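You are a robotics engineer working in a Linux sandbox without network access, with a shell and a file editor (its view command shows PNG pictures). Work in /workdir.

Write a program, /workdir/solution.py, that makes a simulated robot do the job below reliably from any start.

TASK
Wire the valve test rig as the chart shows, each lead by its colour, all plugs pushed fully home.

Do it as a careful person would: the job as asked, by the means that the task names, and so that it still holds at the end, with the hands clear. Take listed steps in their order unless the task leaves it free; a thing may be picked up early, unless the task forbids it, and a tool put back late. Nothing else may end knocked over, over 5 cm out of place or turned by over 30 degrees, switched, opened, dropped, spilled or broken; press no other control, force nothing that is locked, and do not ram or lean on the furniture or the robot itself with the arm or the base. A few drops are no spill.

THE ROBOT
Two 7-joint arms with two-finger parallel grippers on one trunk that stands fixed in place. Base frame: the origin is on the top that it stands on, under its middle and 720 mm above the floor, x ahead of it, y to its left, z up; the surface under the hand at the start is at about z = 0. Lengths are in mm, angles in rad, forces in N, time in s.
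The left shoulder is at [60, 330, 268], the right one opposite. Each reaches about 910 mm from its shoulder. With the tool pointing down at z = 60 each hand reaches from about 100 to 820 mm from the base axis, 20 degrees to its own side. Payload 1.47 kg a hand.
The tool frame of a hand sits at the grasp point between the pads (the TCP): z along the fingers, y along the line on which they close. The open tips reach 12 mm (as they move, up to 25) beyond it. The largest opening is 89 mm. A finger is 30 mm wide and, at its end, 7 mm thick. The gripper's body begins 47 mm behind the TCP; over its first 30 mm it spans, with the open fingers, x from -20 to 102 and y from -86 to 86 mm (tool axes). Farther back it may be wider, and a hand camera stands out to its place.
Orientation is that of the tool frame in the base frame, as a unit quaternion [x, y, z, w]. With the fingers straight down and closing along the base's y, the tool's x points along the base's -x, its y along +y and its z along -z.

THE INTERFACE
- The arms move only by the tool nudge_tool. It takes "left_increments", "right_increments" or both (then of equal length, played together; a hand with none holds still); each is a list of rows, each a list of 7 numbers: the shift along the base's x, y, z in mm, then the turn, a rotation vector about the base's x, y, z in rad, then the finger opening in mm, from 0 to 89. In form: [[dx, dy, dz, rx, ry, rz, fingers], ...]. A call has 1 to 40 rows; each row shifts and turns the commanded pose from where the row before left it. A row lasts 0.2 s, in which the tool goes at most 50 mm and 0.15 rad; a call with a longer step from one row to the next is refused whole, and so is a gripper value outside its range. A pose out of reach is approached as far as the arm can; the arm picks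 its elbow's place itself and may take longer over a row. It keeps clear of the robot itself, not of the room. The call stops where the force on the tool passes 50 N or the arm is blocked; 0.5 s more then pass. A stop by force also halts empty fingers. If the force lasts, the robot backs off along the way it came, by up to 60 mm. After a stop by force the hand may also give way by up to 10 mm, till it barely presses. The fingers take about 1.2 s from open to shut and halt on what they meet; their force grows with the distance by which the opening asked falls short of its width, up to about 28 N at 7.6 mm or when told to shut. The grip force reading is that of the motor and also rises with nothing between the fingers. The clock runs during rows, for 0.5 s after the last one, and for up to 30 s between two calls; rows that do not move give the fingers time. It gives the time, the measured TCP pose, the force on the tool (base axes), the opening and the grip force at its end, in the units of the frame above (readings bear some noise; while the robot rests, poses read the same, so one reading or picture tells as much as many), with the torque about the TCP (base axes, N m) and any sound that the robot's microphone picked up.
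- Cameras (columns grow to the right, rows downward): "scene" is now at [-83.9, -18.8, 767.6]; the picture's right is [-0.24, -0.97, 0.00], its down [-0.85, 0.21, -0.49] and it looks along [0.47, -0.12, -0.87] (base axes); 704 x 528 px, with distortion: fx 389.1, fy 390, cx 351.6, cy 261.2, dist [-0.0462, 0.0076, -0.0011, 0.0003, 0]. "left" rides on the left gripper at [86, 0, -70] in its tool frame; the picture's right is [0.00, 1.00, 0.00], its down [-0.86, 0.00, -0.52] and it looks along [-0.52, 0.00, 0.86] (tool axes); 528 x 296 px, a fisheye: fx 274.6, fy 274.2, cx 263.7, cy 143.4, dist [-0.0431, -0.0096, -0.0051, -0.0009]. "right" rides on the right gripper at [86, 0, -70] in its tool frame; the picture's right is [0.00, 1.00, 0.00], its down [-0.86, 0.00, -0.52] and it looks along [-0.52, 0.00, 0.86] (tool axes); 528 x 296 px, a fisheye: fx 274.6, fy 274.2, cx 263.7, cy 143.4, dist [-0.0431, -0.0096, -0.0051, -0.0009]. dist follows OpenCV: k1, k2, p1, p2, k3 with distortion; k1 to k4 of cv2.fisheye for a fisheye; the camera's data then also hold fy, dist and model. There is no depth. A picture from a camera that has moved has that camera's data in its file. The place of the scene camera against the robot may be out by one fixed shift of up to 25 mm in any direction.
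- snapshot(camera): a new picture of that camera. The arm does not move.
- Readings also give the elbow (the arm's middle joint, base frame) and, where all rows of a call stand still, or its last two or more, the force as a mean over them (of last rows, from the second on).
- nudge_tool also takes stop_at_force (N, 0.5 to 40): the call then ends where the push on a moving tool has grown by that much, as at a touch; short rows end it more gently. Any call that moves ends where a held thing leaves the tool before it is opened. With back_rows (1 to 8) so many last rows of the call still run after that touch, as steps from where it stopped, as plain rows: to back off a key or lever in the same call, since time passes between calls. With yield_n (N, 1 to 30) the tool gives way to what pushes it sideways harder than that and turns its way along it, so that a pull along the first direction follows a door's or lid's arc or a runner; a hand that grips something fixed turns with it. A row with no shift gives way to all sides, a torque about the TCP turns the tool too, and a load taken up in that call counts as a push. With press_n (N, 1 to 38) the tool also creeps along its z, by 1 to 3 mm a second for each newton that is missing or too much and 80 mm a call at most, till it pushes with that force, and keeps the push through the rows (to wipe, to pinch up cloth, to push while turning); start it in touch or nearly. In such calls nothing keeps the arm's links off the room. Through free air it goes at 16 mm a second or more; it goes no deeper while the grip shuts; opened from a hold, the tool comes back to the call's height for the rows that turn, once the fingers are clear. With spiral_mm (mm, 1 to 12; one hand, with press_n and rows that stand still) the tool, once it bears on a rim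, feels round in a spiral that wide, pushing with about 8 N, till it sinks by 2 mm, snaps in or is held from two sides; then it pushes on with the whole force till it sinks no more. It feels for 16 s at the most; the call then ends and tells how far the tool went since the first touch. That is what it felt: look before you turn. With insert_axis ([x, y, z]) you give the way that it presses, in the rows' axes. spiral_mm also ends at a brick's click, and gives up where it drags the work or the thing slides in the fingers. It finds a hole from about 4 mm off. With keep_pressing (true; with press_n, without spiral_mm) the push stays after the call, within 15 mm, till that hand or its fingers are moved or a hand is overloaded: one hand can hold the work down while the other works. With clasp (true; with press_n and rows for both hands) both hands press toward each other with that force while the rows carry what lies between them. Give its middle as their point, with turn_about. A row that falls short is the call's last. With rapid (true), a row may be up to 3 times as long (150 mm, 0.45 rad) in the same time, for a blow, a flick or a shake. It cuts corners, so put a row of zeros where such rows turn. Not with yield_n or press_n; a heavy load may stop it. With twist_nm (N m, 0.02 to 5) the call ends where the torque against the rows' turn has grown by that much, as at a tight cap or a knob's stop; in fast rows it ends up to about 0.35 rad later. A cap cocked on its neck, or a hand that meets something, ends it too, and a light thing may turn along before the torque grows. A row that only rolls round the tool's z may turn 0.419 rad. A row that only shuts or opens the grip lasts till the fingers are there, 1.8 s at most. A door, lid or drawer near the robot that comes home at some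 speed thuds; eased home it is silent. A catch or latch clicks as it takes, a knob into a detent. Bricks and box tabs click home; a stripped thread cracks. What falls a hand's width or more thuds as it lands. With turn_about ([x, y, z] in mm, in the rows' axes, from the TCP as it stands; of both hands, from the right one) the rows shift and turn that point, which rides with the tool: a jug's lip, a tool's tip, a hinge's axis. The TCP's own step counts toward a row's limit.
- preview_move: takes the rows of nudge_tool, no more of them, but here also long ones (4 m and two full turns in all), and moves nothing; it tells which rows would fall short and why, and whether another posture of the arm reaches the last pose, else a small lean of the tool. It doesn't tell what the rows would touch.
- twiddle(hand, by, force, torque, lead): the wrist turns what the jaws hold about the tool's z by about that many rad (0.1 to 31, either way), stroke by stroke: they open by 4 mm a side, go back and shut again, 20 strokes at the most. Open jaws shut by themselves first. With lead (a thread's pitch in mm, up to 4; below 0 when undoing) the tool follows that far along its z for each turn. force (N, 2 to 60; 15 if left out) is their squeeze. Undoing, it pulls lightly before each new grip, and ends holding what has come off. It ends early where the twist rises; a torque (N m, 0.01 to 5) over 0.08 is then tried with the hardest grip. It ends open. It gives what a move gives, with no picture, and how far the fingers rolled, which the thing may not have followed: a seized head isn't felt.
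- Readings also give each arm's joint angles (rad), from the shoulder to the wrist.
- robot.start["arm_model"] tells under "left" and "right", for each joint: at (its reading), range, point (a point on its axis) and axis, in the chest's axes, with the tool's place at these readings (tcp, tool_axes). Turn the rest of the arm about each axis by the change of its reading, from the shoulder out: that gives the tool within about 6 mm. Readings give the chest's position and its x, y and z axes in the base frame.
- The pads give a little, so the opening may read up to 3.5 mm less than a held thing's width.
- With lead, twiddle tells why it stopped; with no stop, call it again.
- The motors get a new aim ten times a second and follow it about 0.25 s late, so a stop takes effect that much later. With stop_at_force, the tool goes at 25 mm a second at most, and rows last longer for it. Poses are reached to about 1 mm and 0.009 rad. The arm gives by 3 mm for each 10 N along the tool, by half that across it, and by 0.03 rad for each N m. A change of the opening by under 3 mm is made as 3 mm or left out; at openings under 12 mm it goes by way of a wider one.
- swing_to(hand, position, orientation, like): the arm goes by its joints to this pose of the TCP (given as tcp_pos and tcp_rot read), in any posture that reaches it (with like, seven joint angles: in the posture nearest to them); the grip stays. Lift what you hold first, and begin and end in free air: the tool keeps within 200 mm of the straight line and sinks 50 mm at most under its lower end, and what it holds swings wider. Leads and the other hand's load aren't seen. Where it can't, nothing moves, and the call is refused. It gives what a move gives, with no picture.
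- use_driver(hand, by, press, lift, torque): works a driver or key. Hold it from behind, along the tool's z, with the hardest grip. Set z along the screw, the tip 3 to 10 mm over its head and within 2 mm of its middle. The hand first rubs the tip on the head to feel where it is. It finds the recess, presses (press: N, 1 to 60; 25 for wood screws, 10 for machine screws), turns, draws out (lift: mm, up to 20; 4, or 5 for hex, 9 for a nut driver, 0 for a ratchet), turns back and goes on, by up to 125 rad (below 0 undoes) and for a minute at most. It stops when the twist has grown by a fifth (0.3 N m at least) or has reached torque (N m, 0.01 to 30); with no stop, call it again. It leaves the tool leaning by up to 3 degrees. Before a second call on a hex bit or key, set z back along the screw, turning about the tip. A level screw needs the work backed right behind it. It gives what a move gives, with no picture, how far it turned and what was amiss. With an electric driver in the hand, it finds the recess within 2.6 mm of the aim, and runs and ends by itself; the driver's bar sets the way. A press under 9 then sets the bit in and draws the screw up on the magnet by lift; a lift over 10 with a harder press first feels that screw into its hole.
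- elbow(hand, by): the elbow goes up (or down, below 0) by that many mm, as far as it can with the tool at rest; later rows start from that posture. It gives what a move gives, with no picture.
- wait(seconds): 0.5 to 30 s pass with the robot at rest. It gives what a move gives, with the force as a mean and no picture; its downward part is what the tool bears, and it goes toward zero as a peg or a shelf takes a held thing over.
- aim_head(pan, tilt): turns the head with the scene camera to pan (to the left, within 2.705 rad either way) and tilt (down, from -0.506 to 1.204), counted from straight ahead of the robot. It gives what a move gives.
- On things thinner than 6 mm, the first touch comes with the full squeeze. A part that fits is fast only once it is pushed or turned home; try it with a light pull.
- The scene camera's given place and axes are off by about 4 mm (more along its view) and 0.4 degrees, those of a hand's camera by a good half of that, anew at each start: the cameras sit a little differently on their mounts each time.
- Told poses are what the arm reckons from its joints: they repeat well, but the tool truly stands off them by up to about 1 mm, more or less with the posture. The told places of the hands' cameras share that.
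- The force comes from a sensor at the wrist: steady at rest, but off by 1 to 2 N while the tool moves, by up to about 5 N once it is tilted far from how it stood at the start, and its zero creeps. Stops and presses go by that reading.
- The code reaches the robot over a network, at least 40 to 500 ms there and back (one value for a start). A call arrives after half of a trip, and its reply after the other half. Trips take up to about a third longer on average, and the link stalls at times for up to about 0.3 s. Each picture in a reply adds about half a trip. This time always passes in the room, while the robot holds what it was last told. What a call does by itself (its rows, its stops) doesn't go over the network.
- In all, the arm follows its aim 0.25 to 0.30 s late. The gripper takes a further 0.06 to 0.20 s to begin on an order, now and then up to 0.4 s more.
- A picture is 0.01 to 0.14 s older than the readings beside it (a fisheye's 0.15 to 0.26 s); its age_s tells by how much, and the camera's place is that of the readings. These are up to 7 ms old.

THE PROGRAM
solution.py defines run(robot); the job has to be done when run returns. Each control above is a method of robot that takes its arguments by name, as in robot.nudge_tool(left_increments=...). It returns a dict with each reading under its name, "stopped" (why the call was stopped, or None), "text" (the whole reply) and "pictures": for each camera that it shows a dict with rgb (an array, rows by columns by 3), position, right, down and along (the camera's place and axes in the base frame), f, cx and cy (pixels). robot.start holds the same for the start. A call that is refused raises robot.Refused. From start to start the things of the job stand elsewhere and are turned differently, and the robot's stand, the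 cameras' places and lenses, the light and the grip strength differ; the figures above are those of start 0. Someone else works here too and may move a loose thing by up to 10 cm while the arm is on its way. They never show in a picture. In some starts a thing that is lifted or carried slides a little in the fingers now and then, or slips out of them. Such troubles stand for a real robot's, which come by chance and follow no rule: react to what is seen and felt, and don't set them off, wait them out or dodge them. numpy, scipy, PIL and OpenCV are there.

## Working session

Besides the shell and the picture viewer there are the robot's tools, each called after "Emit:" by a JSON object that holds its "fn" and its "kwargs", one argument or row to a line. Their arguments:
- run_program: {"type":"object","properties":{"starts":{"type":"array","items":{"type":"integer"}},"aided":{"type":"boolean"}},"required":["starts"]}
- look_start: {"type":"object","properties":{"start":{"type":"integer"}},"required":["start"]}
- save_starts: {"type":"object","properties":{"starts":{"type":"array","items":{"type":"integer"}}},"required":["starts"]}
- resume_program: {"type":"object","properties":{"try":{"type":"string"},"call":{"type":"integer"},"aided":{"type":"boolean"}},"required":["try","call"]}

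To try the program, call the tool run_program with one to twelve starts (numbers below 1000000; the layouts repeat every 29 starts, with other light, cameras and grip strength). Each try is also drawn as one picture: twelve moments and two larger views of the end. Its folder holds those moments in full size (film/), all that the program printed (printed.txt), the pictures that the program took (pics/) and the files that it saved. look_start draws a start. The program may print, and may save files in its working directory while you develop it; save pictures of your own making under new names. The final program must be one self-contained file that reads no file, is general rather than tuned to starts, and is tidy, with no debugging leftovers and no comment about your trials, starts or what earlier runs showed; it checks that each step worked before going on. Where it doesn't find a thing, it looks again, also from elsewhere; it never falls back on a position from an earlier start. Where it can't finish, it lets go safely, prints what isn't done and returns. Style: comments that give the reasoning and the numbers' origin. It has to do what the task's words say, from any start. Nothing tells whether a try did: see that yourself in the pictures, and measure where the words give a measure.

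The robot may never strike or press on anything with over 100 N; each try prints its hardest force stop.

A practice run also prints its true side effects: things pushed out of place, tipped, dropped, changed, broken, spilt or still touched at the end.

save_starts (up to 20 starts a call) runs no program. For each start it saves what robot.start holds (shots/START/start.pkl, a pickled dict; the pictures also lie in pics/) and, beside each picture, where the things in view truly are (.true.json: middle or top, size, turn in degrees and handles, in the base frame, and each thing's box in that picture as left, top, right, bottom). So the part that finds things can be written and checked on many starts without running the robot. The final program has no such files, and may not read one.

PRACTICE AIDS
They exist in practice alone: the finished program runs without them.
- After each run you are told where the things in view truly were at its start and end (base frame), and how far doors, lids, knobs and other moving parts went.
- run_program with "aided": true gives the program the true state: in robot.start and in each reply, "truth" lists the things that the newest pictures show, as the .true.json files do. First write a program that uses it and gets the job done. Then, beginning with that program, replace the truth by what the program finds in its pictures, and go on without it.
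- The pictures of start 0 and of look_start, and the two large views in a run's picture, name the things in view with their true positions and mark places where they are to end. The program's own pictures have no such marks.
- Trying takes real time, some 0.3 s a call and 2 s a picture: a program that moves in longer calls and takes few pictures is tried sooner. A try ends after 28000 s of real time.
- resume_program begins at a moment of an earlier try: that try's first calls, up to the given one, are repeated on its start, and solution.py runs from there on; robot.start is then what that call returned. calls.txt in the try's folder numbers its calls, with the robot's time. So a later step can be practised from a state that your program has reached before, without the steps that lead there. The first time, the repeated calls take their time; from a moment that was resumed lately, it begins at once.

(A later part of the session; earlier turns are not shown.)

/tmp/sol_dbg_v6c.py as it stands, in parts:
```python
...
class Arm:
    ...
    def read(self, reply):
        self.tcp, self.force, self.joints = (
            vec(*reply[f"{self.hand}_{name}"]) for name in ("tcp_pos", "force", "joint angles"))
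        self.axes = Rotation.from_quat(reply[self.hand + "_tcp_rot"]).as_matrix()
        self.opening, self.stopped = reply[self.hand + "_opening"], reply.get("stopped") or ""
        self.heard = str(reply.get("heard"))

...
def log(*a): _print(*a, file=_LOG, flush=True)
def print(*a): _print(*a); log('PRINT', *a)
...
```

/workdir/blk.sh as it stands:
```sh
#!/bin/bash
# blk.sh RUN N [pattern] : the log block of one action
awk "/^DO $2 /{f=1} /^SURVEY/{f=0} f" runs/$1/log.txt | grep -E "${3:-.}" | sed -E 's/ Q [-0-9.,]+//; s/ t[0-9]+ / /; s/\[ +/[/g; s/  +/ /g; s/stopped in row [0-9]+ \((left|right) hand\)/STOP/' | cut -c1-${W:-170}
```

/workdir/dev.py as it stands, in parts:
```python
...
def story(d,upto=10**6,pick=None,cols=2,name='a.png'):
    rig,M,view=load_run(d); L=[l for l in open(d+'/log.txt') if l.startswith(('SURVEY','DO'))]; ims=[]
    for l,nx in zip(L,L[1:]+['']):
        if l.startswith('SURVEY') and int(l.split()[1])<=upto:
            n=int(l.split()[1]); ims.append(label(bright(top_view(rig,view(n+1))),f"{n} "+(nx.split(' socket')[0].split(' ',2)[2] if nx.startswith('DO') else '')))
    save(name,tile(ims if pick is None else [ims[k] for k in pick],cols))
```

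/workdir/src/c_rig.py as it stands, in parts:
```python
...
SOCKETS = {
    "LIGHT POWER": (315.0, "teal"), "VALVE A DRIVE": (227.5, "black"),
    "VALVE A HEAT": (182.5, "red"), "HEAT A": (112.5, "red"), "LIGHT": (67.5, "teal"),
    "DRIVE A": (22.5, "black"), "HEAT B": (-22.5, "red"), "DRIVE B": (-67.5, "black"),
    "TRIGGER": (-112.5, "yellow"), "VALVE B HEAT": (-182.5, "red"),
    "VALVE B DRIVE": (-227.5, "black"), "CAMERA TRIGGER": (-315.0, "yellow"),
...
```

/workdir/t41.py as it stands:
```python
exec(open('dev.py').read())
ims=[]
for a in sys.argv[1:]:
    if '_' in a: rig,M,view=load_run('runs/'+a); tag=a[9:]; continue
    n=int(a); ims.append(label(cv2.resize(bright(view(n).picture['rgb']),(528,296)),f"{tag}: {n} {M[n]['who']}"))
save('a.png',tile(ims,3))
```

View /workdir/v/a.png

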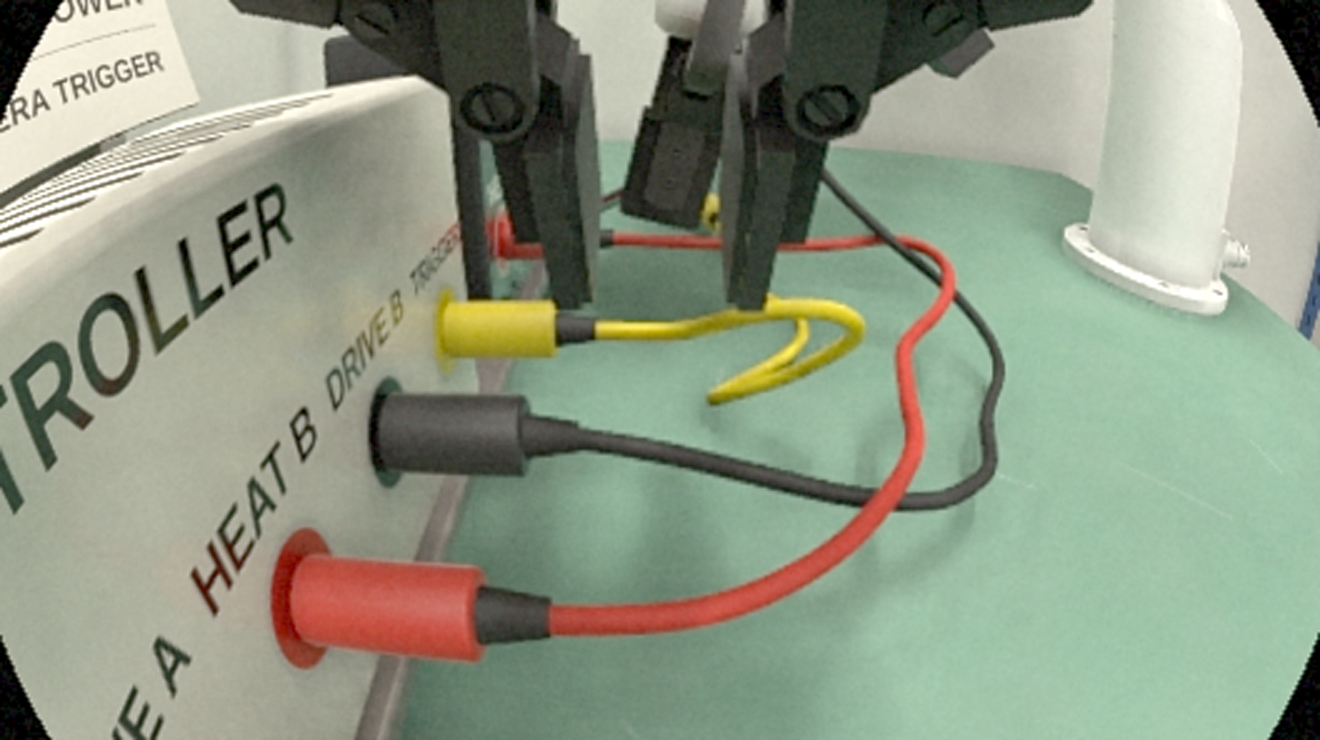

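```bash
cd /workdir && for n in 581 651 791 1067 1149 1417; do ./blk.sh 033_start167 $n "snap" | grep -E "come_near|comb|hover" | cut -d' ' -f1 | tr '\n' ' '; done; echo; python t41.py 033_start167 $(for n in 581 651 791 1067 1149 1417; do ./blk.sh 033_start167 $n "snap" | grep -E "come_near" | cut -d' ' -f1; done)
```

```text
587 590 657 660 800 803 1077 1080 1157 1160 1426 1429 
```

View /workdir/v/a.png

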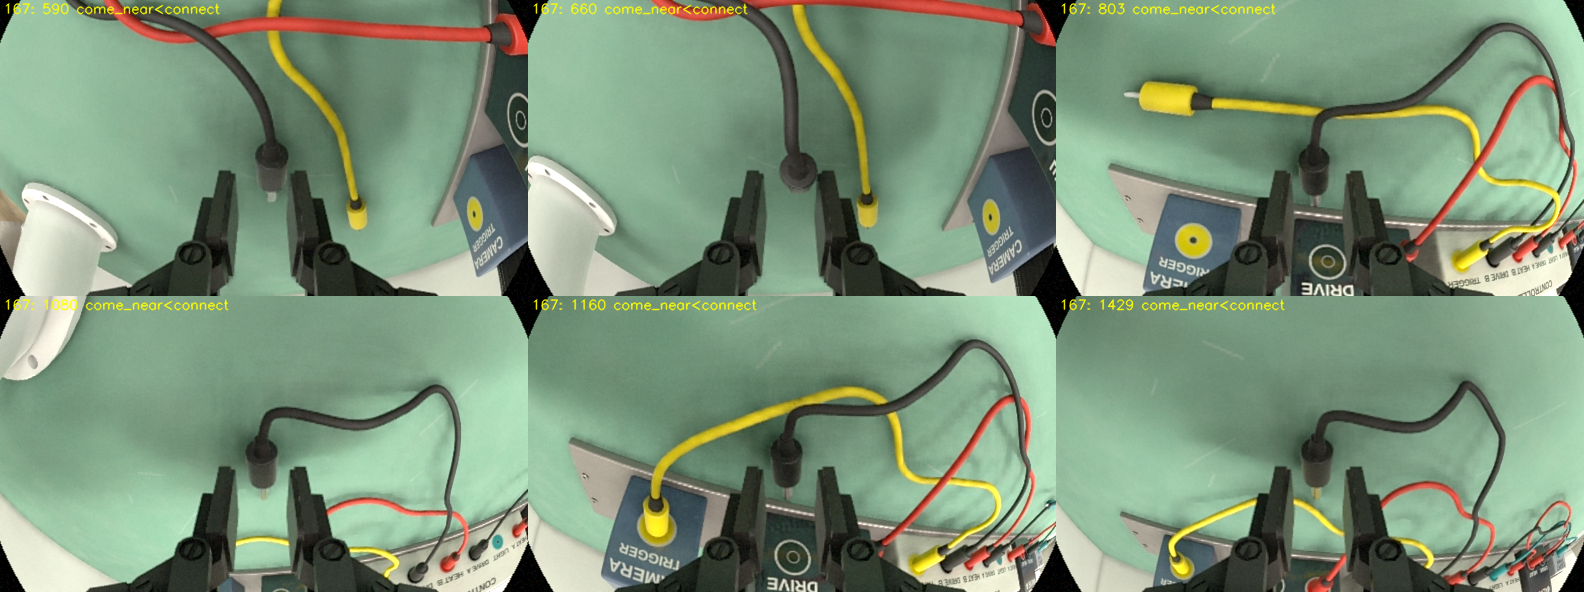

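```bash
cd /workdir && cat > t81.py <<'EOF'
import re,glob,numpy as np
exec(open('src/a_base.py').read()); exec(open('src/c_rig.py').read())
PIN = {"red": 10.0, "teal": 14.0, "yellow": 14.0, "black": 30.0}
R=[]
for f in sorted(glob.glob('runs/02[6-9]*/log.txt')+glob.glob('runs/03[0-3]*/log.txt')):
    cur=None; prev=None
    for l in open(f):
        if l.startswith('DO'):
            m=re.match(r'DO (\d+) (\w+) (\w+) (.*) socket',l); name=m[4]; do=m[1]; cur=None; seat=None; k=0; continue
        m=re.match(r'(\d+) t\d+ (\S+) ([lr]) (nudge|swing)( stop)? (?:\[([^\]]*)\])? ?-> \[([^\]]*)\] \[([^\]]*)\] F \[([^\]]*)\]',l)
        if not m: continue
        p=np.array(m[7].split(),float); F=np.array(m[9].split(),float); cmd=m[6] and np.array(m[6].split(),float)
        if m[2].startswith('insert') and m[5] and seat is None: col=SOCKETS[name][1]; seat=prev[0]+cmd+[PIN[col]+6,0,0]
        if m[2]=='push<insert':
            if cur is None: cur=dict(f=f[5:-8],do=do,name=name,col=col,k=k,rows=[],snap=False,F0=prev[1],seat=seat); R.append(cur); k+=1
            cur['rows'].append((PIN[col]+p[0]-seat[0],(cur['F0']-F)[0],p[2]-seat[2],p[1]-seat[1])); cur['snap']|='HEARD snap' in l
        else: cur=None
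        prev=p,F
np.set_printoptions(precision=1,suppress=True,linewidth=200)
for col in PIN:
    S=[r for r in R if r['col']==col]
    ok=[r for r in S if r['snap']]
    def first(r,t): return next((d for d,p,*_ in r['rows'] if p>t),np.nan)
    print(col,len(S),'ok',len(ok),'probe idx',np.bincount([r['k'] for r in ok]))
    for t in (6,11): 
        d=np.array([first(r,t) for r in ok]); print('  depth at first >',t,np.nanpercentile(d,[0,1,3,10,50,90,100]))
    print('  final depth-pin',np.percentile([r['rows'][-1][0]-PIN[col] for r in ok],[0,3,50,97,100]))
    for r in ok:
        if first(r,11)<(12 if col=='black' else 2.5): print('   ok low',r['f'],r['do'],r['k'],'%.1f'%first(r,11),len(r['rows']),'final dz %.1f'%r['rows'][-1][2])
    for r in S:
        if not r['snap']: print('   fail',r['f'],r['do'],r['name'],r['k'],'at11 %.1f'%first(r,11),'end %.1f max %.0f n %d'%(r['rows'][-1][0],max(x[1] for x in r['rows']),len(r['rows'])))
EOF
python t81.py
```

```text
red 178 ok 176 probe idx [176]
  depth at first > 6 [1.2 1.6 2.1 2.9 4.  6.  7.4]
  depth at first > 11 [ 2.6  3.   3.4  4.1  5.7 10.5 12.8]
  final depth-pin [-1.6 -1.3  0.2  2.5  3.8]
   fail 033_start146 382 HEAT B 0 at11 1.0 end 1.0 max 13 n 5
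   fail 033_start146 382 HEAT B 1 at11 4.1 end 7.1 max 34 n 20
teal 91 ok 88 probe idx [87  0  0  1]
  depth at first > 6 [ 0.5  1.1  2.6  3.7  7.7  9.1 11.6]
  depth at first > 11 [ 5.8  6.   6.5  7.4  9.  13.9 16.4]
  final depth-pin [-3.8 -2.5 -0.2  2.6  3.4]
   fail 030_start123 276 LIGHT 0 at11 -0.1 end -0.3 max 14 n 4
   fail 030_start123 276 LIGHT 1 at11 -0.2 end -0.2 max 14 n 4
   fail 030_start123 276 LIGHT 2 at11 0.1 end -0.1 max 15 n 4
yellow 88 ok 88 probe idx [88]
  depth at first > 6 [-0.5  0.5  1.7  4.2  7.9  9.4 11.8]
  depth at first > 11 [ 6.   6.3  6.6  7.6  9.6 14.1 16.3]
  final depth-pin [-2.1 -1.9  0.   2.   3.3]
black 189 ok 173 probe idx [171   0   0   1   0   1]
  depth at first > 6 [ 1.2  2.8  8.5 10.3 12.4 19.1 21.9]
  depth at first > 11 [ 7.6  9.3 11.4 16.9 18.7 20.6 31. ]
  final depth-pin [-3.2 -2.7  0.2  2.8  3.3]
   ok low 031_start155 756 0 11.3 19 final dz -0.8
   ok low 031_start159 184 0 9.8 18 final dz 1.2
   ok low 031_start159 629 0 10.1 19 final dz -1.0
   ok low 032_start171 168 5 8.1 25 final dz -2.8
   ok low 033_start146 590 0 11.9 19 final dz -1.0
   ok low 033_start150 587 0 10.6 19 final dz 1.5
   ok low 033_start167 1417 3 7.6 20 final dz -1.1
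   fail 030_start122 741 VALVE A DRIVE 0 at11 24.5 end 32.3 max 37 n 29
   fail 030_start127 1317 DRIVE A 0 at11 5.0 end 5.1 max 37 n 18
   fail 032_start171 168 DRIVE B 0 at11 0.2 end 0.2 max 14 n 5
   fail 032_start171 168 DRIVE B 1 at11 0.3 end 0.2 max 11 n 4
   fail 032_start171 168 DRIVE B 2 at11 0.0 end 0.0 max 14 n 5
   fail 032_start171 168 DRIVE B 3 at11 0.1 end 0.1 max 13 n 5
   fail 032_start171 168 DRIVE B 4 at11 0.3 end 0.3 max 14 n 5
   fail 033_start151 626 VALVE A DRIVE 0 at11 23.0 end 32.6 max 37 n 28
   fail 033_start167 581 VALVE B DRIVE 0 at11 5.3 end 8.2 max 35 n 19
   fail 033_start167 651 VALVE B DRIVE 0 at11 17.6 end 34.3 max 29 n 21
   fail 033_start167 791 VALVE B DRIVE 0 at11 2.4 end 32.2 max 35 n 24
   fail 033_start167 1067 VALVE B DRIVE 0 at11 2.8 end 32.9 max 39 n 23
   fail 033_start167 1149 VALVE B DRIVE 0 at11 2.2 end 11.1 max 38 n 18
   fail 033_start167 1417 VALVE B DRIVE 0 at11 1.8 end 1.6 max 18 n 5
   fail 033_start167 1417 VALVE B DRIVE 1 at11 1.8 end 1.6 max 14 n 4
   fail 033_start167 1417 VALVE B DRIVE 2 at11 2.0 end 0.5 max 28 n 8
```

```bash
cd /workdir && grep -E "^DO|PRINT|REFUSED" runs/033_start154/log.txt | cut -c1-190; for n in 52 99; do W=200 ./blk.sh 033_start154 $n | head -34; done
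```

```text
DO 52 tow left HEAT A socket [373.8 224.   40. ] aim [0. 0. 0.] [-41.3 124.7  29.1 -42.   32.1   0. ] [-66.2  51.3  29.1 -11.   32.1   0. ] BODY
62 travel<come_near swing_to REFUSED it found no way there; nothing moved 1.80,-1.46,-1.46,3.05,1.20,-1.18,1.10
PRINT HEAT A: the left arm was held up
DO 76 tow left HEAT A socket [373.8 224.   40. ] aim [0. 0. 0.] [-41.6 122.7  29.1 -44.2  32.1   0. ] [-66.5  49.3  29.1 -12.1  32.1   0. ] BODY
85 travel<come_near swing_to REFUSED it found no way there; nothing moved 1.75,-1.29,-1.41,3.05,1.24,-1.00,1.10
PRINT HEAT A: the left arm was held up
DO 99 tow left HEAT A socket [373.8 224.   40. ] aim [0. 0. 0.] [-41.4 118.2  29.1  43.4  32.1   0. ] [-95.8 -34.7  29.1  83.6  32.1   0. ] BODY
PRINT HEAT A: the lead snagged
DO 138 tow right TRIGGER socket [374.2  -1.   40. ] aim [0. 0. 0.] [ -35.5 -109.2   29.1  324.    32.1    0. ] [-89.1 -67.8  29.1 272.4  32.1   0. ]
PRINT TRIGGER: a finger came down on something
DO 162 tow right TRIGGER socket [374.2  -1.   40. ] aim [0. 0. 0.] [ -35.4 -106.1   29.1  322.9   32.1    0. ] [-89.  -64.8  29.1 271.4  32.1   0. ]
PRINT TRIGGER: no room for the fingers
DO 181 tow right TRIGGER socket [374.2  -1.   40. ] aim [0. 0. 0.] [ -47.  -288.7   29.1  311.5   32.1    0. ] [-258.3 -200.9   29.1  216.    32.1    0. ]
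DO 223 connect left DRIVE A socket [374. 134.  40.] aim [0. 0. 0.] [-198.8   95.5   27.1  -91.4   10.     0. ]
DO 299 connect left DRIVE B socket [374.1  44.   40. ] aim [ 0.4 -0.   0.1] [-143.2  -97.3   27.1   97.1   10.     0. ]
DO 361 connect left HEAT B socket [374.  89.  40.] aim [ 0.4 -0.1 -0. ] [-229.2  -24.9   27.1   92.9   10.     0. ]
DO 416 tow left LIGHT socket [373.9 179.   40. ] aim [-0.1 -0.1  0.1] [-127.    46.9   26.3   88.6    5.7    0. ] [-148.9   55.5   26.3  124.4    5.7    0. ] BODY
DO 450 connect left LIGHT socket [373.9 179.   40. ] aim [-0.1 -0.1  0.1] [-154.1   58.9   27.1  -62.9   10.     0. ]
DO 520 connect left VALVE A HEAT socket [373.7 294.   40. ] aim [0.6 0.  0.2] [-14.7 426.7  27.8  65.   14.    0. ]
DO 581 tow right VALVE B HEAT socket [374.3 -71.   40. ] aim [0. 0. 0.] [-186.2 -219.2   26.3   65.2    5.7    0. ] [ -66.1 -211.4   26.3   65.2    5.7    0. ]
DO 618 connect right VALVE B HEAT socket [374.3 -71.   40. ] aim [0. 0. 0.] [-109.2 -287.5   27.1  -78.6   10.     0. ]
DO 672 tow left VALVE A DRIVE socket [373.7 339.   40. ] aim [0.4 0.  0.2] [-192.5  289.    26.3  283.6    5.7    0. ] [-88.4 312.9  26.3 283.6   5.7   0. ] BODY
DO 710 connect left VALVE A DRIVE socket [373.7 339.   40. ] aim [0.4 0.  0.2] [-91.6 308.3  27.1  83.6  10.    0. ]
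DO 771 connect right VALVE B DRIVE socket [ 374.3 -116.    40. ] aim [ 0.3  0.  -0.2] [-127.7 -341.9   27.8  -85.    14.     0. ]
DO 830 connect left LIGHT POWER socket [373.5 426.5  40. ] aim [ 0.4 -0.3  0.1] [-124.8  337.8   27.1   78.6   10.     0. ]
DO 883 tow right CAMERA TRIGGER socket [ 374.5 -203.5   40. ] aim [ 1.3 -0.1 -0.3] [-203.2 -313.3   29.1  -65.7   32.1    0. ] [-193.  -289.2   29.1 -107.8   32.1    0. ] BODY
DO 913 tow right CAMERA TRIGGER socket [ 374.5 -203.5   40. ] aim [ 1.3 -0.1 -0.3] [-205.  -245.6   26.3  -77.4    5.7    0. ] [-213.  -221.6   26.3  -77.4    5.7    0. ]
DO 942 tow right CAMERA TRIGGER socket [ 374.5 -203.5   40. ] aim [ 1.3 -0.1 -0.3] [-217.5 -221.7   26.3  -69.4    5.7    0. ] [-225.5 -197.7   26.3  -69.4    5.7    0. ]
DO 971 tow right TRIGGER socket [374.2  -1.   40. ] aim [ 1.3 -0.1 -0.3] [-203.6 -115.7   26.3  163.5    5.7    0. ] [-325.1   50.4   26.3  117.8    5.7    0. ]
DO 1027 connect right TRIGGER socket [374.2  -1.   40. ] aim [ 1.3 -0.1 -0.3] [-176.2  -37.8   27.1  -35.    10.     0. ]
DO 1079 tow left CAMERA TRIGGER socket [ 374.5 -203.5   40. ] aim [ 0.6 -0.2 -0. ] [-269.5  -35.8   26.3 -177.     5.7    0. ] [-229.4    4.1   26.3 -177.     5.7    0. ]
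DO 1116 connect right CAMERA TRIGGER socket [ 374.5 -203.5   40. ] aim [ 0.5 -0.   0. ] [-289.2   -0.8   27.1 -173.6   10.     0. ]
PRINT Not known to be home: HEAT A
DO 52 tow left HEAT A socket [373.8 224. 40. ] aim [0. 0. 0.] [-41.3 124.7 29.1 -42. 32.1 0. ] [-66.2 51.3 29.1 -11. 32.1 0. ] BODY
53 hover<tow l nudge [0. 0. 0.] -> [280.1 525.7 449.6] [67.5 -0.3 20.1] F [-0.1 -0.1 -0.3] M [0 0 1] op 44.0 g 0.0 gap 124 q4 1.56 q7 2.78 
54 approach<hover l swing -> [448.7 467.9 501.4] [4.4 -4.3 -29. ] F [-0.1 -0.1 -0.3] M [1 -1 2] op 44.0 g 0.0 gap 108 q4 1.81 q7 2.26 
55 approach<hover l swing -> [491.7 367. 640.5] [-17.6 18.7 -74.8] F [-0.2 -0.1 -0.6] M [0 -7 4] op 44.0 g 0.1 gap 33 q4 2.07 q7 1.70 
56 approach<hover l swing -> [456.9 383.8 656.9] [-5.4 17.2 -103.1] F [-0.2 0. -0.7] M [0 -7 2] op 44.0 g 0.0 gap 81 q4 2.32 q7 1.12 
57 approach<hover l swing -> [452.6 360.5 439.9] [-6.4 6.6 -81.3] F [-0.5 -0.2 -0.5] M [1 -7 4] op 44.0 g 0.0 gap 193 q4 2.57 q7 0.58 
58 approach<hover l swing -> [263.9 236. 189.6] [-41.9 -0. -32.1] F [0. 0. -0.3] M [2 3 1] op 44.0 g 0.0 gap 72 q4 2.82 q7 0.08 
59 approach<hover l swing -> [290.8 235.9 146.8] [-42.2 0.2 -31.9] F [-0.2 0.1 -0.5] M [-4 -6 1] op 44.0 g 0.1 gap 107 q4 2.91 q7 0.52 
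60 approach<hover l swing -> [317.3 236. 103.7] [-41.7 -0.1 -32.3] F [-0.3 0. -0.3] M [-1 -5 2] op 44.0 g 0.0 gap 141 q4 3.02 q7 0.98 
61 hover<tow l nudge [0. 0. 0.] -> [317.3 236.1 103.8] [-41.8 0. -32.3] F [-0.3 -0.1 -0.4] M [0 -5 3] op 44.0 g 0.0 gap 141 q4 3.02 q7 0.98 
62 hover<tow snap left
62 travel<come_near swing_to REFUSED it found no way there; nothing moved 1.80,-1.46,-1.46,3.05,1.20,-1.18,1.10
63 travel<come_near l nudge [9.8 -2. -49.7] -> [327.9 234.1 54.1] [-42.2 -0.1 -31.9] F [-0.4 -0.3 -0.1] M [2 -4 4] op 44.0 g 0.0 gap 113 q4 2.92 q7 0.48 
PRINT HEAT A: the left arm was held up
64 park<let_go l swing -> [318.3 234.4 102.7] [-42.2 0. -32. ] F [-0.2 -0.2 -0.2] M [2 -1 2] op 44.0 g 0.1 gap 130 q4 2.88 q7 0.33 
65 park<let_go l swing -> [291.1 234.2 146.1] [-42.2 0.1 -32.1] F [-0.2 -0.2 -0.3] M [3 -3 2] op 44.0 g 0.1 gap 97 q4 2.86 q7 0.18 
66 park<let_go l swing -> [264.3 234.1 190.2] [-42.1 0.2 -32. ] F [-0.3 -0.4 -0.7] M [3 -8 4] op 44.0 g 0.1 gap 71 q4 2.81 q7 0.03 
67 park<let_go l swing -> [454.2 361.7 443.1] [-6. 6.9 -81.5] F [-0.5 -0.1 -0.6] M [2 -9 3] op 44.0 g 0.0 gap 196 q4 2.55 q7 0.55 
68 park<let_go l swing -> [455.8 386.4 663. ] [-4.6 18.1 -103.9] F [-0.4 0.2 -0.5] M [1 -3 -1] op 44.0 g 0.1 gap 78 q4 2.31 q7 1.10 
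69 park<let_go l swing -> [489.9 368.3 645.9] [-17.9 20.9 -74.9] F [-0.4 -0.2 -0.6] M [1 -9 5] op 44.0 g 0.0 gap 35 q4 2.05 q7 1.67 
70 park<let_go l swing -> [446.7 470.5 504.1] [3.9 -3. -29.4] F [-0.3 -0.4 -0.1] M [6 -3 2] op 44.0 g 0.1 gap 105 q4 1.81 q7 2.23 
71 park<let_go l swing -> [279.9 526.3 450.7] [67.7 -0. 19.8] F [-0.5 -0.1 -0.2] M [1 -6 3] op 44.0 g 0.0 gap 124 q4 1.55 q7 2.78 
72 scene_view<survey snap scene
73 survey<work l nudge [0. 0. 0.] -> [280.1 526.4 450.7] [67.6 0. 20.1] F [-0.3 -0.2 -0.2] M [3 -3 1] op 44.0 g 0.1 gap 124 q4 1.55 q7 2.78 
74 survey<work snap left
75 survey<work r nudge [0. 0. 0.] -> [280.6 -273.6 449.5] [-11.4 -0. 20.1] F [0.4 0.4 0.2] M [-5 6 2] op 24.0 g 0.1 gap 44 q4 1.80 q7 -2.92 
76 survey<work snap right
DO 99 tow left HEAT A socket [373.8 224. 40. ] aim [0. 0. 0.] [-41.4 118.2 29.1 43.4 32.1 0. ] [-95.8 -34.7 29.1 83.6 32.1 0. ] BODY
100 hover<tow l nudge [0. 0. 0.] -> [280.2 526.4 450. ] [67.4 0.2 20. ] F [-0.4 -0.4 -0.1] M [6 -5 1] op 40.0 g 0.1 gap 124 q4 1.55 q7 2.78 
101 approach<hover l swing -> [274.7 444.3 430.3] [2. -6.1 16.3] F [0.4 -0.1 -0.2] M [1 7 0] op 40.0 g 0.1 gap 107 q4 1.83 q7 1.98 
102 approach<hover l swing -> [253.2 403.8 397.9] [-67.4 -14.1 13.7] F [-0.3 -0.4 -0.5] M [7 -1 -3] op 40.0 g 0.0 gap 24 q4 2.10 q7 1.23 
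103 approach<hover l swing -> [258. 379.8 346.8] [-144.5 -24.2 2.9] F [-0.3 -0.1 0. ] M [3 -3 -3] op 40.0 g 0.0 gap 83 q4 2.37 q7 0.43 
104 approach<hover l swing -> [280.7 326.1 276.9] [128.5 -22.2 -19.5] F [-0.2 -0.6 -0.3] M [11 -1 0] op 40.0 g 0.0 gap 123 q4 2.64 q7 -0.37 
105 approach<hover l swing -> [263.5 229. 189.9] [43.4 0.3 -32. ] F [-0.4 -0.5 0.2] M [6 -3 1] op 40.0 g 0.0 gap 100 q4 2.91 q7 -1.16 
106 approach<hover l swing -> [290.7 229.3 147. ] [43.5 0.2 -32. ] F [-0.8 -0.4 -0.2] M [5 -11 -1] op 40.0 g 0.1 gap 125 q4 2.94 q7 -1.04 
107 approach<hover l swing -> [317.1 229.7 103.6] [43.6 -0.1 -32.4] F [-0.4 -0.3 -0.3] M [7 -6 1] op 40.0 g 0.1 gap 135 q4 2.93 q7 -0.94 
108 hover<tow l nudge [0. 0. 0.] -> [317. 229.8 103.8] [43.6 -0.2 -32.3] F [-0.3 -0.4 -0.2] M [8 -4 0] op 40.0 g 0.0 gap 135 q4 2.93 q7 -0.94 
109 hover<tow snap left
110 travel<come_near l swing -> [326.9 231.8 53.6] [43.6 -0.1 -32.4] F [-0.4 -0.4 -0.5] M [10 -8 1] op 40.0 g 0.0 gap 137 q4 2.91 q7 -0.74 
111 come_near<tow l nudge [0. 0. 0.] -> [327. 231.8 53.9] [43.6 -0.2 -32.3] F [-0.5 -0.3 -0.4] M [8 -10 -1] op 40.0 g 0.0 gap 137 q4 2.91 q7 -0.74 
112 come_near<tow snap left
113 land<take l nudge stop [5.3 0.4 -6.8] -> [332.5 231.9 46.8] [43.6 0.2 -32. ] F [-0.1 -0.6 -0.3] M [10 -3 2] op 40.0 g 0.1 gap 127 q4 2.89 q7 -0.74 
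114 touch_down<<genexpr> l nudge stop [-0.2 0.3 -21.7] -> [332.5 231.5 28.6] [43.1 0.1 -32. ] F [-0.6 0. 0.4] M [0 -6 -4] op 40.0 g 0.1 gap 116 q4 2.87 q7 -0.65 STOP: the force on the tool changed by 
115 take<tow l nudge [0. 0. 0.] -> [332.4 231.8 29.6] [43.1 0.1 -32. ] F [-0.7 0.6 3.9] M [14 -4 4] op 14.0 g 27.9 gap 116 q4 2.88 q7 -0.65 
116 lift<tow l nudge stop [0. 0. 25.] -> [332.3 231.8 53.4] [43. 0. -32.] F [-0.2 0. -0.4] M [4 -2 2] op 14.0 g 28.1 gap 132 q4 2.90 q7 -0.76 
117 travel<tow l swing -> [326.6 213.1 55.1] [43.1 -0. -32. ] F [-0.5 -0.2 -0.7] M [7 -7 0] op 14.0 g 28.3 gap 144 q4 2.88 q7 -0.77 
118 travel<tow l swing -> [316.4 193.1 53.7] [43.1 0.1 -32. ] F [-0.8 0. -0.5] M [8 -9 -2] op 14.0 g 27.5 gap 137 q4 2.85 q7 -0.75 
119 travel<tow l swing -> [308.7 180.2 51.8] [43.8 0.9 -32.5] F [0.8 10.5 -1.1] M [31 -11 13] op 14.0 g 28.1 gap 142 q4 2.82 q7 -0.73 
PRINT HEAT A: the lead snagged
120 let_go<work l swing -> [316.4 192.6 53.4] [43. 0. -32.] F [-0.4 0.2 -0.5] M [0 -5 -2] op 14.0 g 27.6 gap 136 q4 2.85 q7 -0.75 
121 let_go<work l swing -> [326.5 213.1 55.3] [43.1 -0. -32. ] F [-0.5 -0.2 -0.4] M [2 -7 0] op 14.0 g 27.6 gap 141 q4 2.88 q7 -0.78 
122 let_go<work l swing -> [332.3 231.9 52.8] [43.1 -0. -32. ] F [-0.6 -0.2 -0.5] M [5 -8 -1] op 14.0 g 27.7 gap 132 q4 2.90 q7 -0.77 
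123 touch_down<let_go l nudge stop [0. 0. -27.7] -> [332. 232. 29.8] [43.1 -0. -32. ] F [-0.6 -0.4 -0.1] M [4 -7 -1] op 14.0 g 28.0 gap 116 q4 2.88 q7 -0.65 STOP: the force on the tool changed by as m
124 let_go<work l nudge [0. 0. 0.] -> [332. 232. 29.8] [43.1 -0. -32. ] F [-0.6 -0.1 0. ] M [3 -6 -2] op 24.4 g 0.1 gap 116 q4 2.88 q7 -0.65 
125 let_go<work l nudge [0. 0. 25.] -> [332.1 231.7 55. ] [43.1 -0.1 -31.9] F [-0.1 0.1 -0.4] M [2 -3 -1] op 24.4 g 0.0 gap 133 q4 2.90 q7 -0.78 
126 park<let_go l swing -> [322.4 232.2 102.9] [43. -0.2 -31.9] F [-0.3 -0.2 -0.3] M [6 -5 -1] op 24.4 g 0.0 gap 137 q4 2.93 q7 -0.96 
127 park<let_go l swing -> [293.3 231.9 146.1] [43.1 -0.2 -32. ] F [-0.6 -0.4 -0.1] M [8 -6 -2] op 24.4 g 0.0 gap 122 q4 2.95 q7 -1.06 
128 park<let_go l swing -> [264. 231.5 190.1] [42.9 -0.2 -32. ] F [-0.6 0.1 -0.2] M [3 -10 -4] op 24.4 g 0.0 gap 99 q4 2.92 q7 -1.16 
129 park<let_go l swing -> [278.6 331.5 278.6] [128.9 -21.9 -19. ] F [-0.5 -0.6 -0.4] M [12 -8 -4] op 24.4 g 0.3 gap 123 q4 2.64 q7 -0.38 
130 park<let_go l swing -> [252.3 382.4 349.9] [-143.9 -23.6 3.1] F [-0.2 -0.1 -0.3] M [4 -3 -2] op 24.4 g 0.0 gap 79 q4 2.37 q7 0.42 
131 park<let_go l swing -> [249. 402.8 400.7] [-66.8 -13.5 14. ] F [-0.4 -0.2 -0.4] M [5 -5 -3] op 24.4 g 0.1 gap 21 q4 2.10 q7 1.21 
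```

```bash
cd /workdir && python - <<'EOF'
exec(open('dev.py').read())
story('runs/033_start154',pick=[0,1,2,3,4,-1],cols=2)
im=cv2.imread('v/a.png'); cv2.imwrite('v/a.png',cv2.resize(im,None,fx=1.5,fy=1.5,interpolation=cv2.INTER_CUBIC))
EOF
```

```text
(no output)
```

View /workdir/v/a.png

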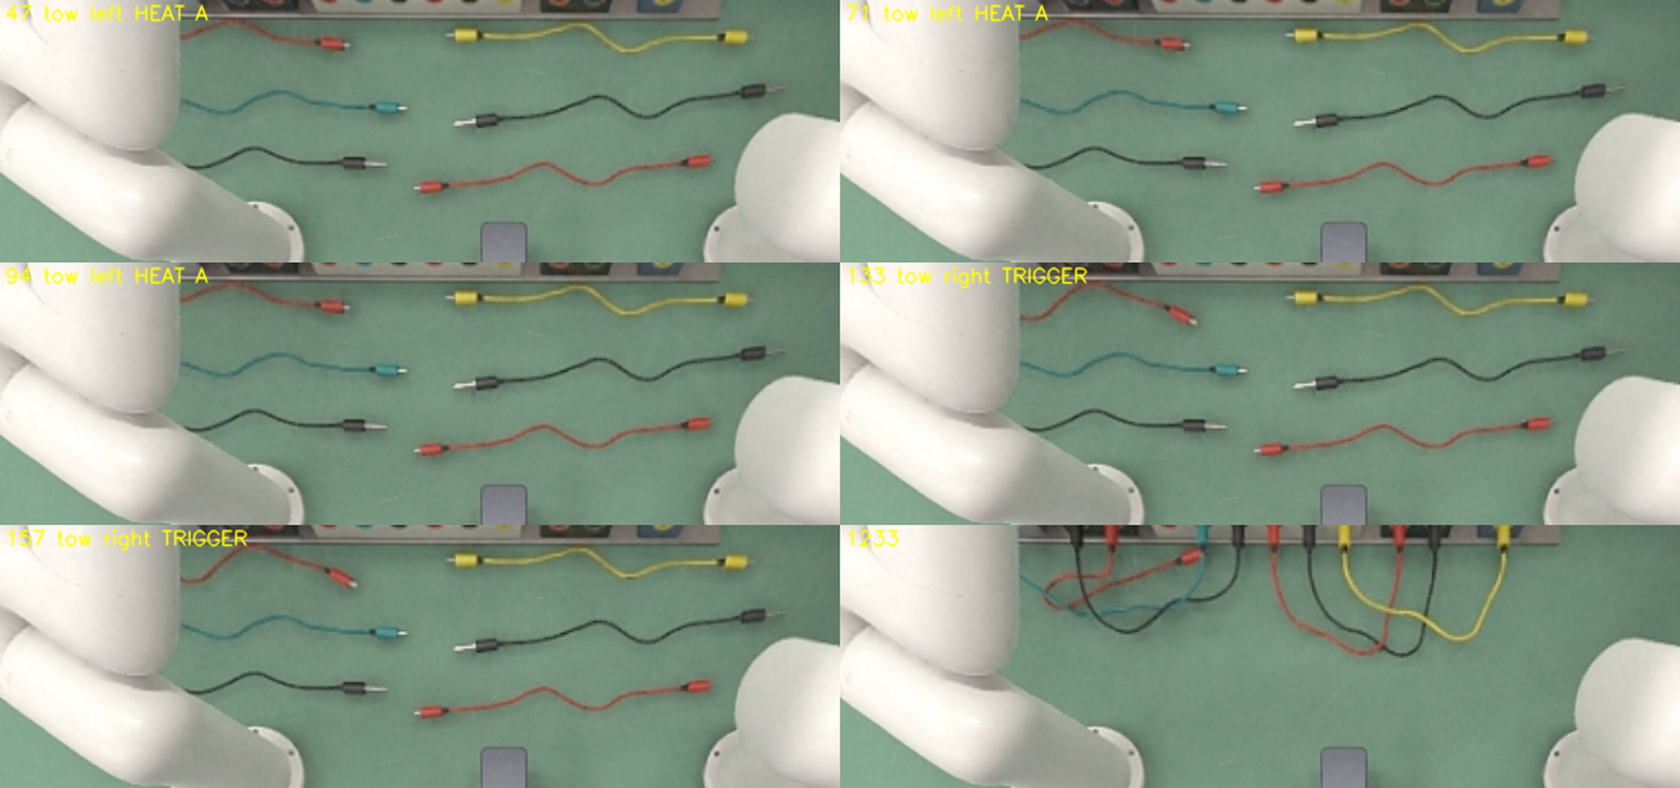

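```bash
cd /workdir && cat src/e_plan.py; grep SURVEY runs/033_start154/log.txt | cut -c1-110 | sed -n '1,5p;11,14p;24,40p'; python t51.py 033_start154 1233 "HEAT A" 033_start154 576 "HEAT A" 033_start154 133 "HEAT A"
```

```text
# -------------------------------------------------------------------- clearance and paths

# A pose is (x, y, z, yaw, tilt, roll) of the TCP. Along a route yaw is not wrapped, so that it
# also tells which way round the hand turns.

# The shut hand as balls in the tool frame: x, y, z, radius, and how far each moves along y
# for a millimetre of opening.
HAND_BALLS = np.array(
    [[x, y * side, z, r, spread * side] for side in (1, -1) for x, y, z, r, spread in (
        (8, 0, 17, 8, 0.5), (-8, 0, 17, 8, 0.5), (8, 6, -5, 9, 0.5), (-8, 6, -5, 9, 0.5),  # fingers
        (15, 7, 24.9, 0, 0.5), (-15, 7, 24.9, 0, 0.5),                                     # corners
        (0, 10, -26, 18, 0.5), (0, 39, -50, 19.5, 0.25), (0, 15, -55, 20, 0),              # links
        (0, 33, -80, 22, 0), (0, 16, -115, 38, 0), (-43, 12, -94, 16, 0))]                 # body
    + [[88, 0, -72, 24, 0], [50, 0, -85, 24, 0], [0, 0, -165, 48, 0]])           # camera, flange
# The radii of the balls that enclose an arm; arm_balls places them.
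ARM_RADII = vec(60, 60, 80, 62, 62, 60, 60, 75, 70, 55, 52, 66, 30, 34)
MOTOR_ROOM = vec(122, 164)  # the robot keeps its wrist and its flange this far from a shoulder's motor
COLUMN_RADIUS = 60.0
# The robot itself stops the gripper's axis and the camera this far from a column.
GUARDED, GUARD_ROOM = np.array([[0, 0, -60], [88, 0, -72]]), vec(78, 40)


def moved(pose, shift):
    return pose + np.r_[shift, 0, 0, 0]


def column_gap(points, hands=HANDS):
    return np.min([segment_distance(points, shoulder(hand) * (1, 1, 0), shoulder(hand))
                   for hand in hands], 0) - COLUMN_RADIUS


def hand_gap(rig, pose, opening=OPEN):
    """Least distance from the hand to the fixtures, the mast and the arms' columns."""
    axes = tool_axes(*pose[3:])
    balls = pose[:3] + (HAND_BALLS[:, :3] + HAND_BALLS[:, 4:] * opening * Y) @ axes.T
    return min((np.minimum(rig.gap(balls), column_gap(balls)) - HAND_BALLS[:, 3]).min(),
               (column_gap(pose[:3] + GUARDED @ axes.T) - GUARD_ROOM).min())


def arm_balls(hand, joints):
    """The middles of ARM_RADII's balls, from the shoulder to the fingertips. Shoulder, elbow
    and forearm bulge along their joints' axes."""
    elbow, wrist, tcp, axes = forward(hand, joints)
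    hinge = turn(Z, -SIDE[hand] * np.atleast_2d(joints)[:, 0]) @ Y * -SIDE[hand]
    across, near = unit(np.cross(elbow - shoulder(hand), wrist - elbow)), (2 * elbow + wrist) / 3
    on_hand = [tcp + axes @ point for point in (-247 * Z, -160 * Z, -60 * Z, vec(88, 0, -72), 5 * Z)]
    return np.stack([shoulder(hand) + 110 * hinge, shoulder(hand) - 60 * hinge,
                     (shoulder(hand) + elbow) / 2, elbow + 80 * across, elbow - 80 * across,
                     near + 55 * across, near - 55 * across, (elbow + 2 * wrist) / 3, wrist]
                    + on_hand, 1)


def arm_gap(rig, hand, joints, other):
    """Least distance from an arm's links to the room, to its own shoulder and to the other arm,
    which stands at the joint angles other."""
    other_hand = HANDS[hand == HANDS[0]]
    balls, others = arm_balls(hand, joints), arm_balls(other_hand, other)[0]
    links = balls[:, 2:10]
    room = np.minimum.reduce([rig.gap(links), links[..., 2] - 40, column_gap(links, [other_hand])])
    apart = (cdist(balls.reshape(-1, 3), others) - ARM_RADII).min(1).reshape(balls.shape[:2])
    folded = [np.linalg.norm(balls[:, (8, 10)] - motor, axis=2) - MOTOR_ROOM
              for motor in (balls[:, :1], others[0])]
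    return np.hstack([room - ARM_RADII[2:10], apart - ARM_RADII, *folded]).min(1)


def joint_move_is_clear(rig, hand, a, b, other):
    """Whether the joints can go straight from a to b with the hand high above the leads."""
    joints = np.linspace(a, b, int(abs(b - a).max() / 0.1) + 2)
    balls = arm_balls(hand, joints)[:, 10:]
    room = np.minimum.reduce([rig.gap(balls), column_gap(balls) - 12, balls[..., 2] - 120])
    return (room - ARM_RADII[10:]).min() > 3 and arm_gap(rig, hand, joints, other).min() > 10


def steps(waypoints):
    """Poses along a route, close enough for a swing to keep to a straight line."""
    poses = [waypoints[0]]
    for a, b in zip(waypoints, waypoints[1:]):
        stride = 70 if min(a[2], b[2]) < 160 else 110
        count = int(max(np.linalg.norm((b - a)[:3]) / stride, abs(b - a)[3:].max() / 0.45)) + 1
        poses += list(np.linspace(a, b, count + 1)[1:])
    return poses


@lru_cache(4096)
def rate_postures(rig, hand, pose, other):
    """The usable postures for a pose, and their costs. Cheap is an upright elbow with room round
    it, no joint near its end and a wrist that is not straight."""
    options = postures(hand, vec(*pose[:3]), tool_axes(*pose[3:]))
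    options = options[(options[:, 3] < 3.06) & (abs(options[:, 5]) > 0.2)]
    margin = np.minimum(options - JOINT_LOW, JOINT_HIGH - options)
    margin[:, 3] *= 2           # the elbow works close to its end all over this table
    margin[:, 5] = np.minimum(margin[:, 5], abs(options[:, 5]))
    cost = (8 * (np.maximum(0.5 - margin, 0) ** 2).sum(1) + options ** 2 @ (0.1, 0, 0.1, 0, 0.05, 0, 0)
            + ((566 - forward(hand, options)[0][:, 2]) / 120) ** 2)
    options, cost = options[cost < 9], cost[cost < 9]
    gap = arm_gap(rig, hand, options, other) if len(options) else cost
    return options[gap > 10], (cost + 3 * np.maximum(1 - gap / 50, 0) ** 2)[gap > 10]


def plan_postures(rig, hand, poses, other, start=None, finish=None):
    """The cheapest chain of postures through closely spaced poses, with little joint travel, or
    None. It begins at the joint angles start, and ends where the joints can go straight on to
    finish, if these are given."""
    layers, links, total = [], [], 0.0
    for pose in poses:
        if start is not None and not layers:
            options, cost = start[None], np.zeros(1)
        else:
            options, cost = rate_postures(rig, hand, tuple(pose.round(3)), tuple(other))
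        if layers and len(options):
            # With the upper arm upright, joints 1 and 3 trade against each other so fast that
            # the sampled postures lie wider apart.
            limit = 1.5 if len(layers[-1]) == 1 and abs(layers[-1][0, 1]) < 0.25 else 0.75
            way = total + np.where(cdist(options, layers[-1], "chebyshev") < limit,
                                   3 * cdist(options, layers[-1], "sqeuclidean"), np.inf)
            cost = cost + way.min(1)
            links.append(way.argmin(1))
        if not np.isfinite(cost).any():
            return None
        total = cost
        layers.append(options)
    if finish is not None:
        total = total + 0.1 * ((layers[-1] - finish) ** 2).sum(1)
    for index in np.argsort(total)[:np.isfinite(total).sum():3][:12]:
        if finish is None or joint_move_is_clear(rig, hand, layers[-1][index], finish, other):
            chain = [layers[-1][index]]
            for options, link in zip(layers[-2::-1], links[::-1]):
                index = link[index]
                chain.append(options[index])
            return chain[::-1]
    return None
SURVEY 47 HEATA:(-39,117,-94|0.86) TRIGGER:(-31,-62,89|0.78) DRIVEB:(-145,-88,97|0.88) LIGHT:(-128,44,-94|0.77
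SURVEY 71 HEATA:(-40,115,-96|0.95) TRIGGER:(-27,-64,90|0.81) DRIVEB:(-145,-89,97|0.87) LIGHT:(-125,41,-92|0.84
SURVEY 94 HEATA:(-40,114,-96|0.95) TRIGGER:(-27,-64,89|0.81) DRIVEB:(-145,-89,97|0.86) LIGHT:(-125,40,-92|0.84
SURVEY 133 TRIGGER:(-32,-62,89|0.77) DRIVEB:(-145,-89,97|0.89) DRIVEA:(-201,85,-90|0.78) HEATB:(-230,-16,94|0.
SURVEY 157 TRIGGER:(-31,-61,90|0.77) DRIVEB:(-145,-89,97|0.87) DRIVEA:(-201,84,-91|0.77) HEATB:(-230,-16,93|0.
SURVEY 445 LIGHT:(-150,51,-63|0.71) VAHEAT:(-10,437,66|0.96) VBHEAT:(-219,-294,-113|0.81) VBDRIVE:(-127,-354,-
SURVEY 515 VAHEAT:(-10,437,65|0.97) VBHEAT:(-219,-294,-113|0.81) VADRIVE:(-193,290,104|0.89) VBDRIVE:(-127,-35
SURVEY 576 VBHEAT:(-219,-294,-113|0.81) VADRIVE:(-193,292,104|0.85) VBDRIVE:(-127,-353,-81|0.87) LIGHTPOWER:(-
SURVEY 613 VBHEAT:(-107,-296,-79|0.94) VADRIVE:(-193,292,103|0.86) VBDRIVE:(-126,-353,-84|0.86) LIGHTPOWER:(-1
SURVEY 1074 HEATA:(-23,93,-68|0.68) CAMERATRIGGER:(-338,-46,-169|0.75)
SURVEY 1111 HEATA:(-23,93,-68|0.68) CAMERATRIGGER:(-298,-2,-174|0.75)
SURVEY 1172 HEATA:(-23,93,-67|0.67)
SURVEY 1233 HEATA:(-25,91,-70|0.85)
== 033_start154 1233 HEAT A [-22.65  92.55   7.  ] -67.83802756086479 grip gap -20 grips False tows False
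   20 [-38. 138.] yaw -74 room 23 cover 1.0 best gap -1 pinches 0 arc 67
   38 [-43. 153.] yaw -84 room 13 cover 0.9 best gap 6 pinches 1 arc 67
   58 [-40. 174.] yaw -103 room 15 cover 0.3 best gap 3 pinches 0 arc 67
   80 [-39. 181.] yaw nan room 15 cover 0.0 best gap nan pinches 0 arc 67
   105 [-39. 181.] yaw nan room 15 cover 0.0 best gap nan pinches 0 arc 67
   135 [-39. 181.] yaw nan room 15 cover 0.0 best gap nan pinches 0 arc 67
   170 [-39. 181.] yaw nan room 15 cover 0.0 best gap nan pinches 0 arc 67
   210 [-39. 181.] yaw nan room 15 cover 0.0 best gap nan pinches 0 arc 67
== 033_start154 576 HEAT A [-65.7 108.    7. ] -115.70281653651888 grip gap -5 grips False tows False
   20 [-41. 150.] yaw -113 room 16 cover 1.0 best gap 8 pinches 1 arc 53
   38 [-39. 168.] yaw -92 room 7 cover 1.0 best gap 5 pinches 0 arc 53
   58 [-39. 181.] yaw -90 room 7 cover 0.6 best gap -1 pinches 0 arc 53
   80 [-39. 181.] yaw nan room 7 cover 0.6 best gap nan pinches 0 arc 53
   105 [-39. 181.] yaw nan room 7 cover 0.6 best gap nan pinches 0 arc 53
   135 [-39. 181.] yaw nan room 7 cover 0.6 best gap nan pinches 0 arc 53
   170 [-39. 181.] yaw nan room 7 cover 0.6 best gap nan pinches 0 arc 53
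   210 [-39. 181.] yaw nan room 7 cover 0.6 best gap nan pinches 0 arc 53
== 033_start154 133 HEAT A [-55.65 105.15   7.  ] -117.1352110243459 grip gap -18 grips False tows True
   20 [-32. 144.] yaw -109 room 23 cover 1.0 best gap 5 pinches 1 arc 312
   38 [-27. 162.] yaw -106 room 11 cover 0.9 best gap 3 pinches 0 arc 312
   58 [-21. 183.] yaw -108 room 9 cover 0.9 best gap -4 pinches 0 arc 312
   80 [-14. 201.] yaw -109 room 7 cover 1.0 best gap -8 pinches 0 arc 312
   105 [ -9. 228.] yaw -90 room 12 cover 1.0 best gap -15 pinches 0 arc 312
   135 [-19. 255.] yaw -53 room 7 cover 0.7 best gap 1 pinches 0 arc 312
   170 [-42. 279.] yaw -52 room 7 cover 1.0 best gap 15 pinches 1 arc 312
   210 [-54. 318.] yaw -90 room 24 cover 1.0 best gap 18 pinches 2 arc 312/workdir/src/a_base.py:33: RuntimeWarning: invalid value encountered in divide
  return v / np.linalg.norm(v, axis=-1, keepdims=True)
```

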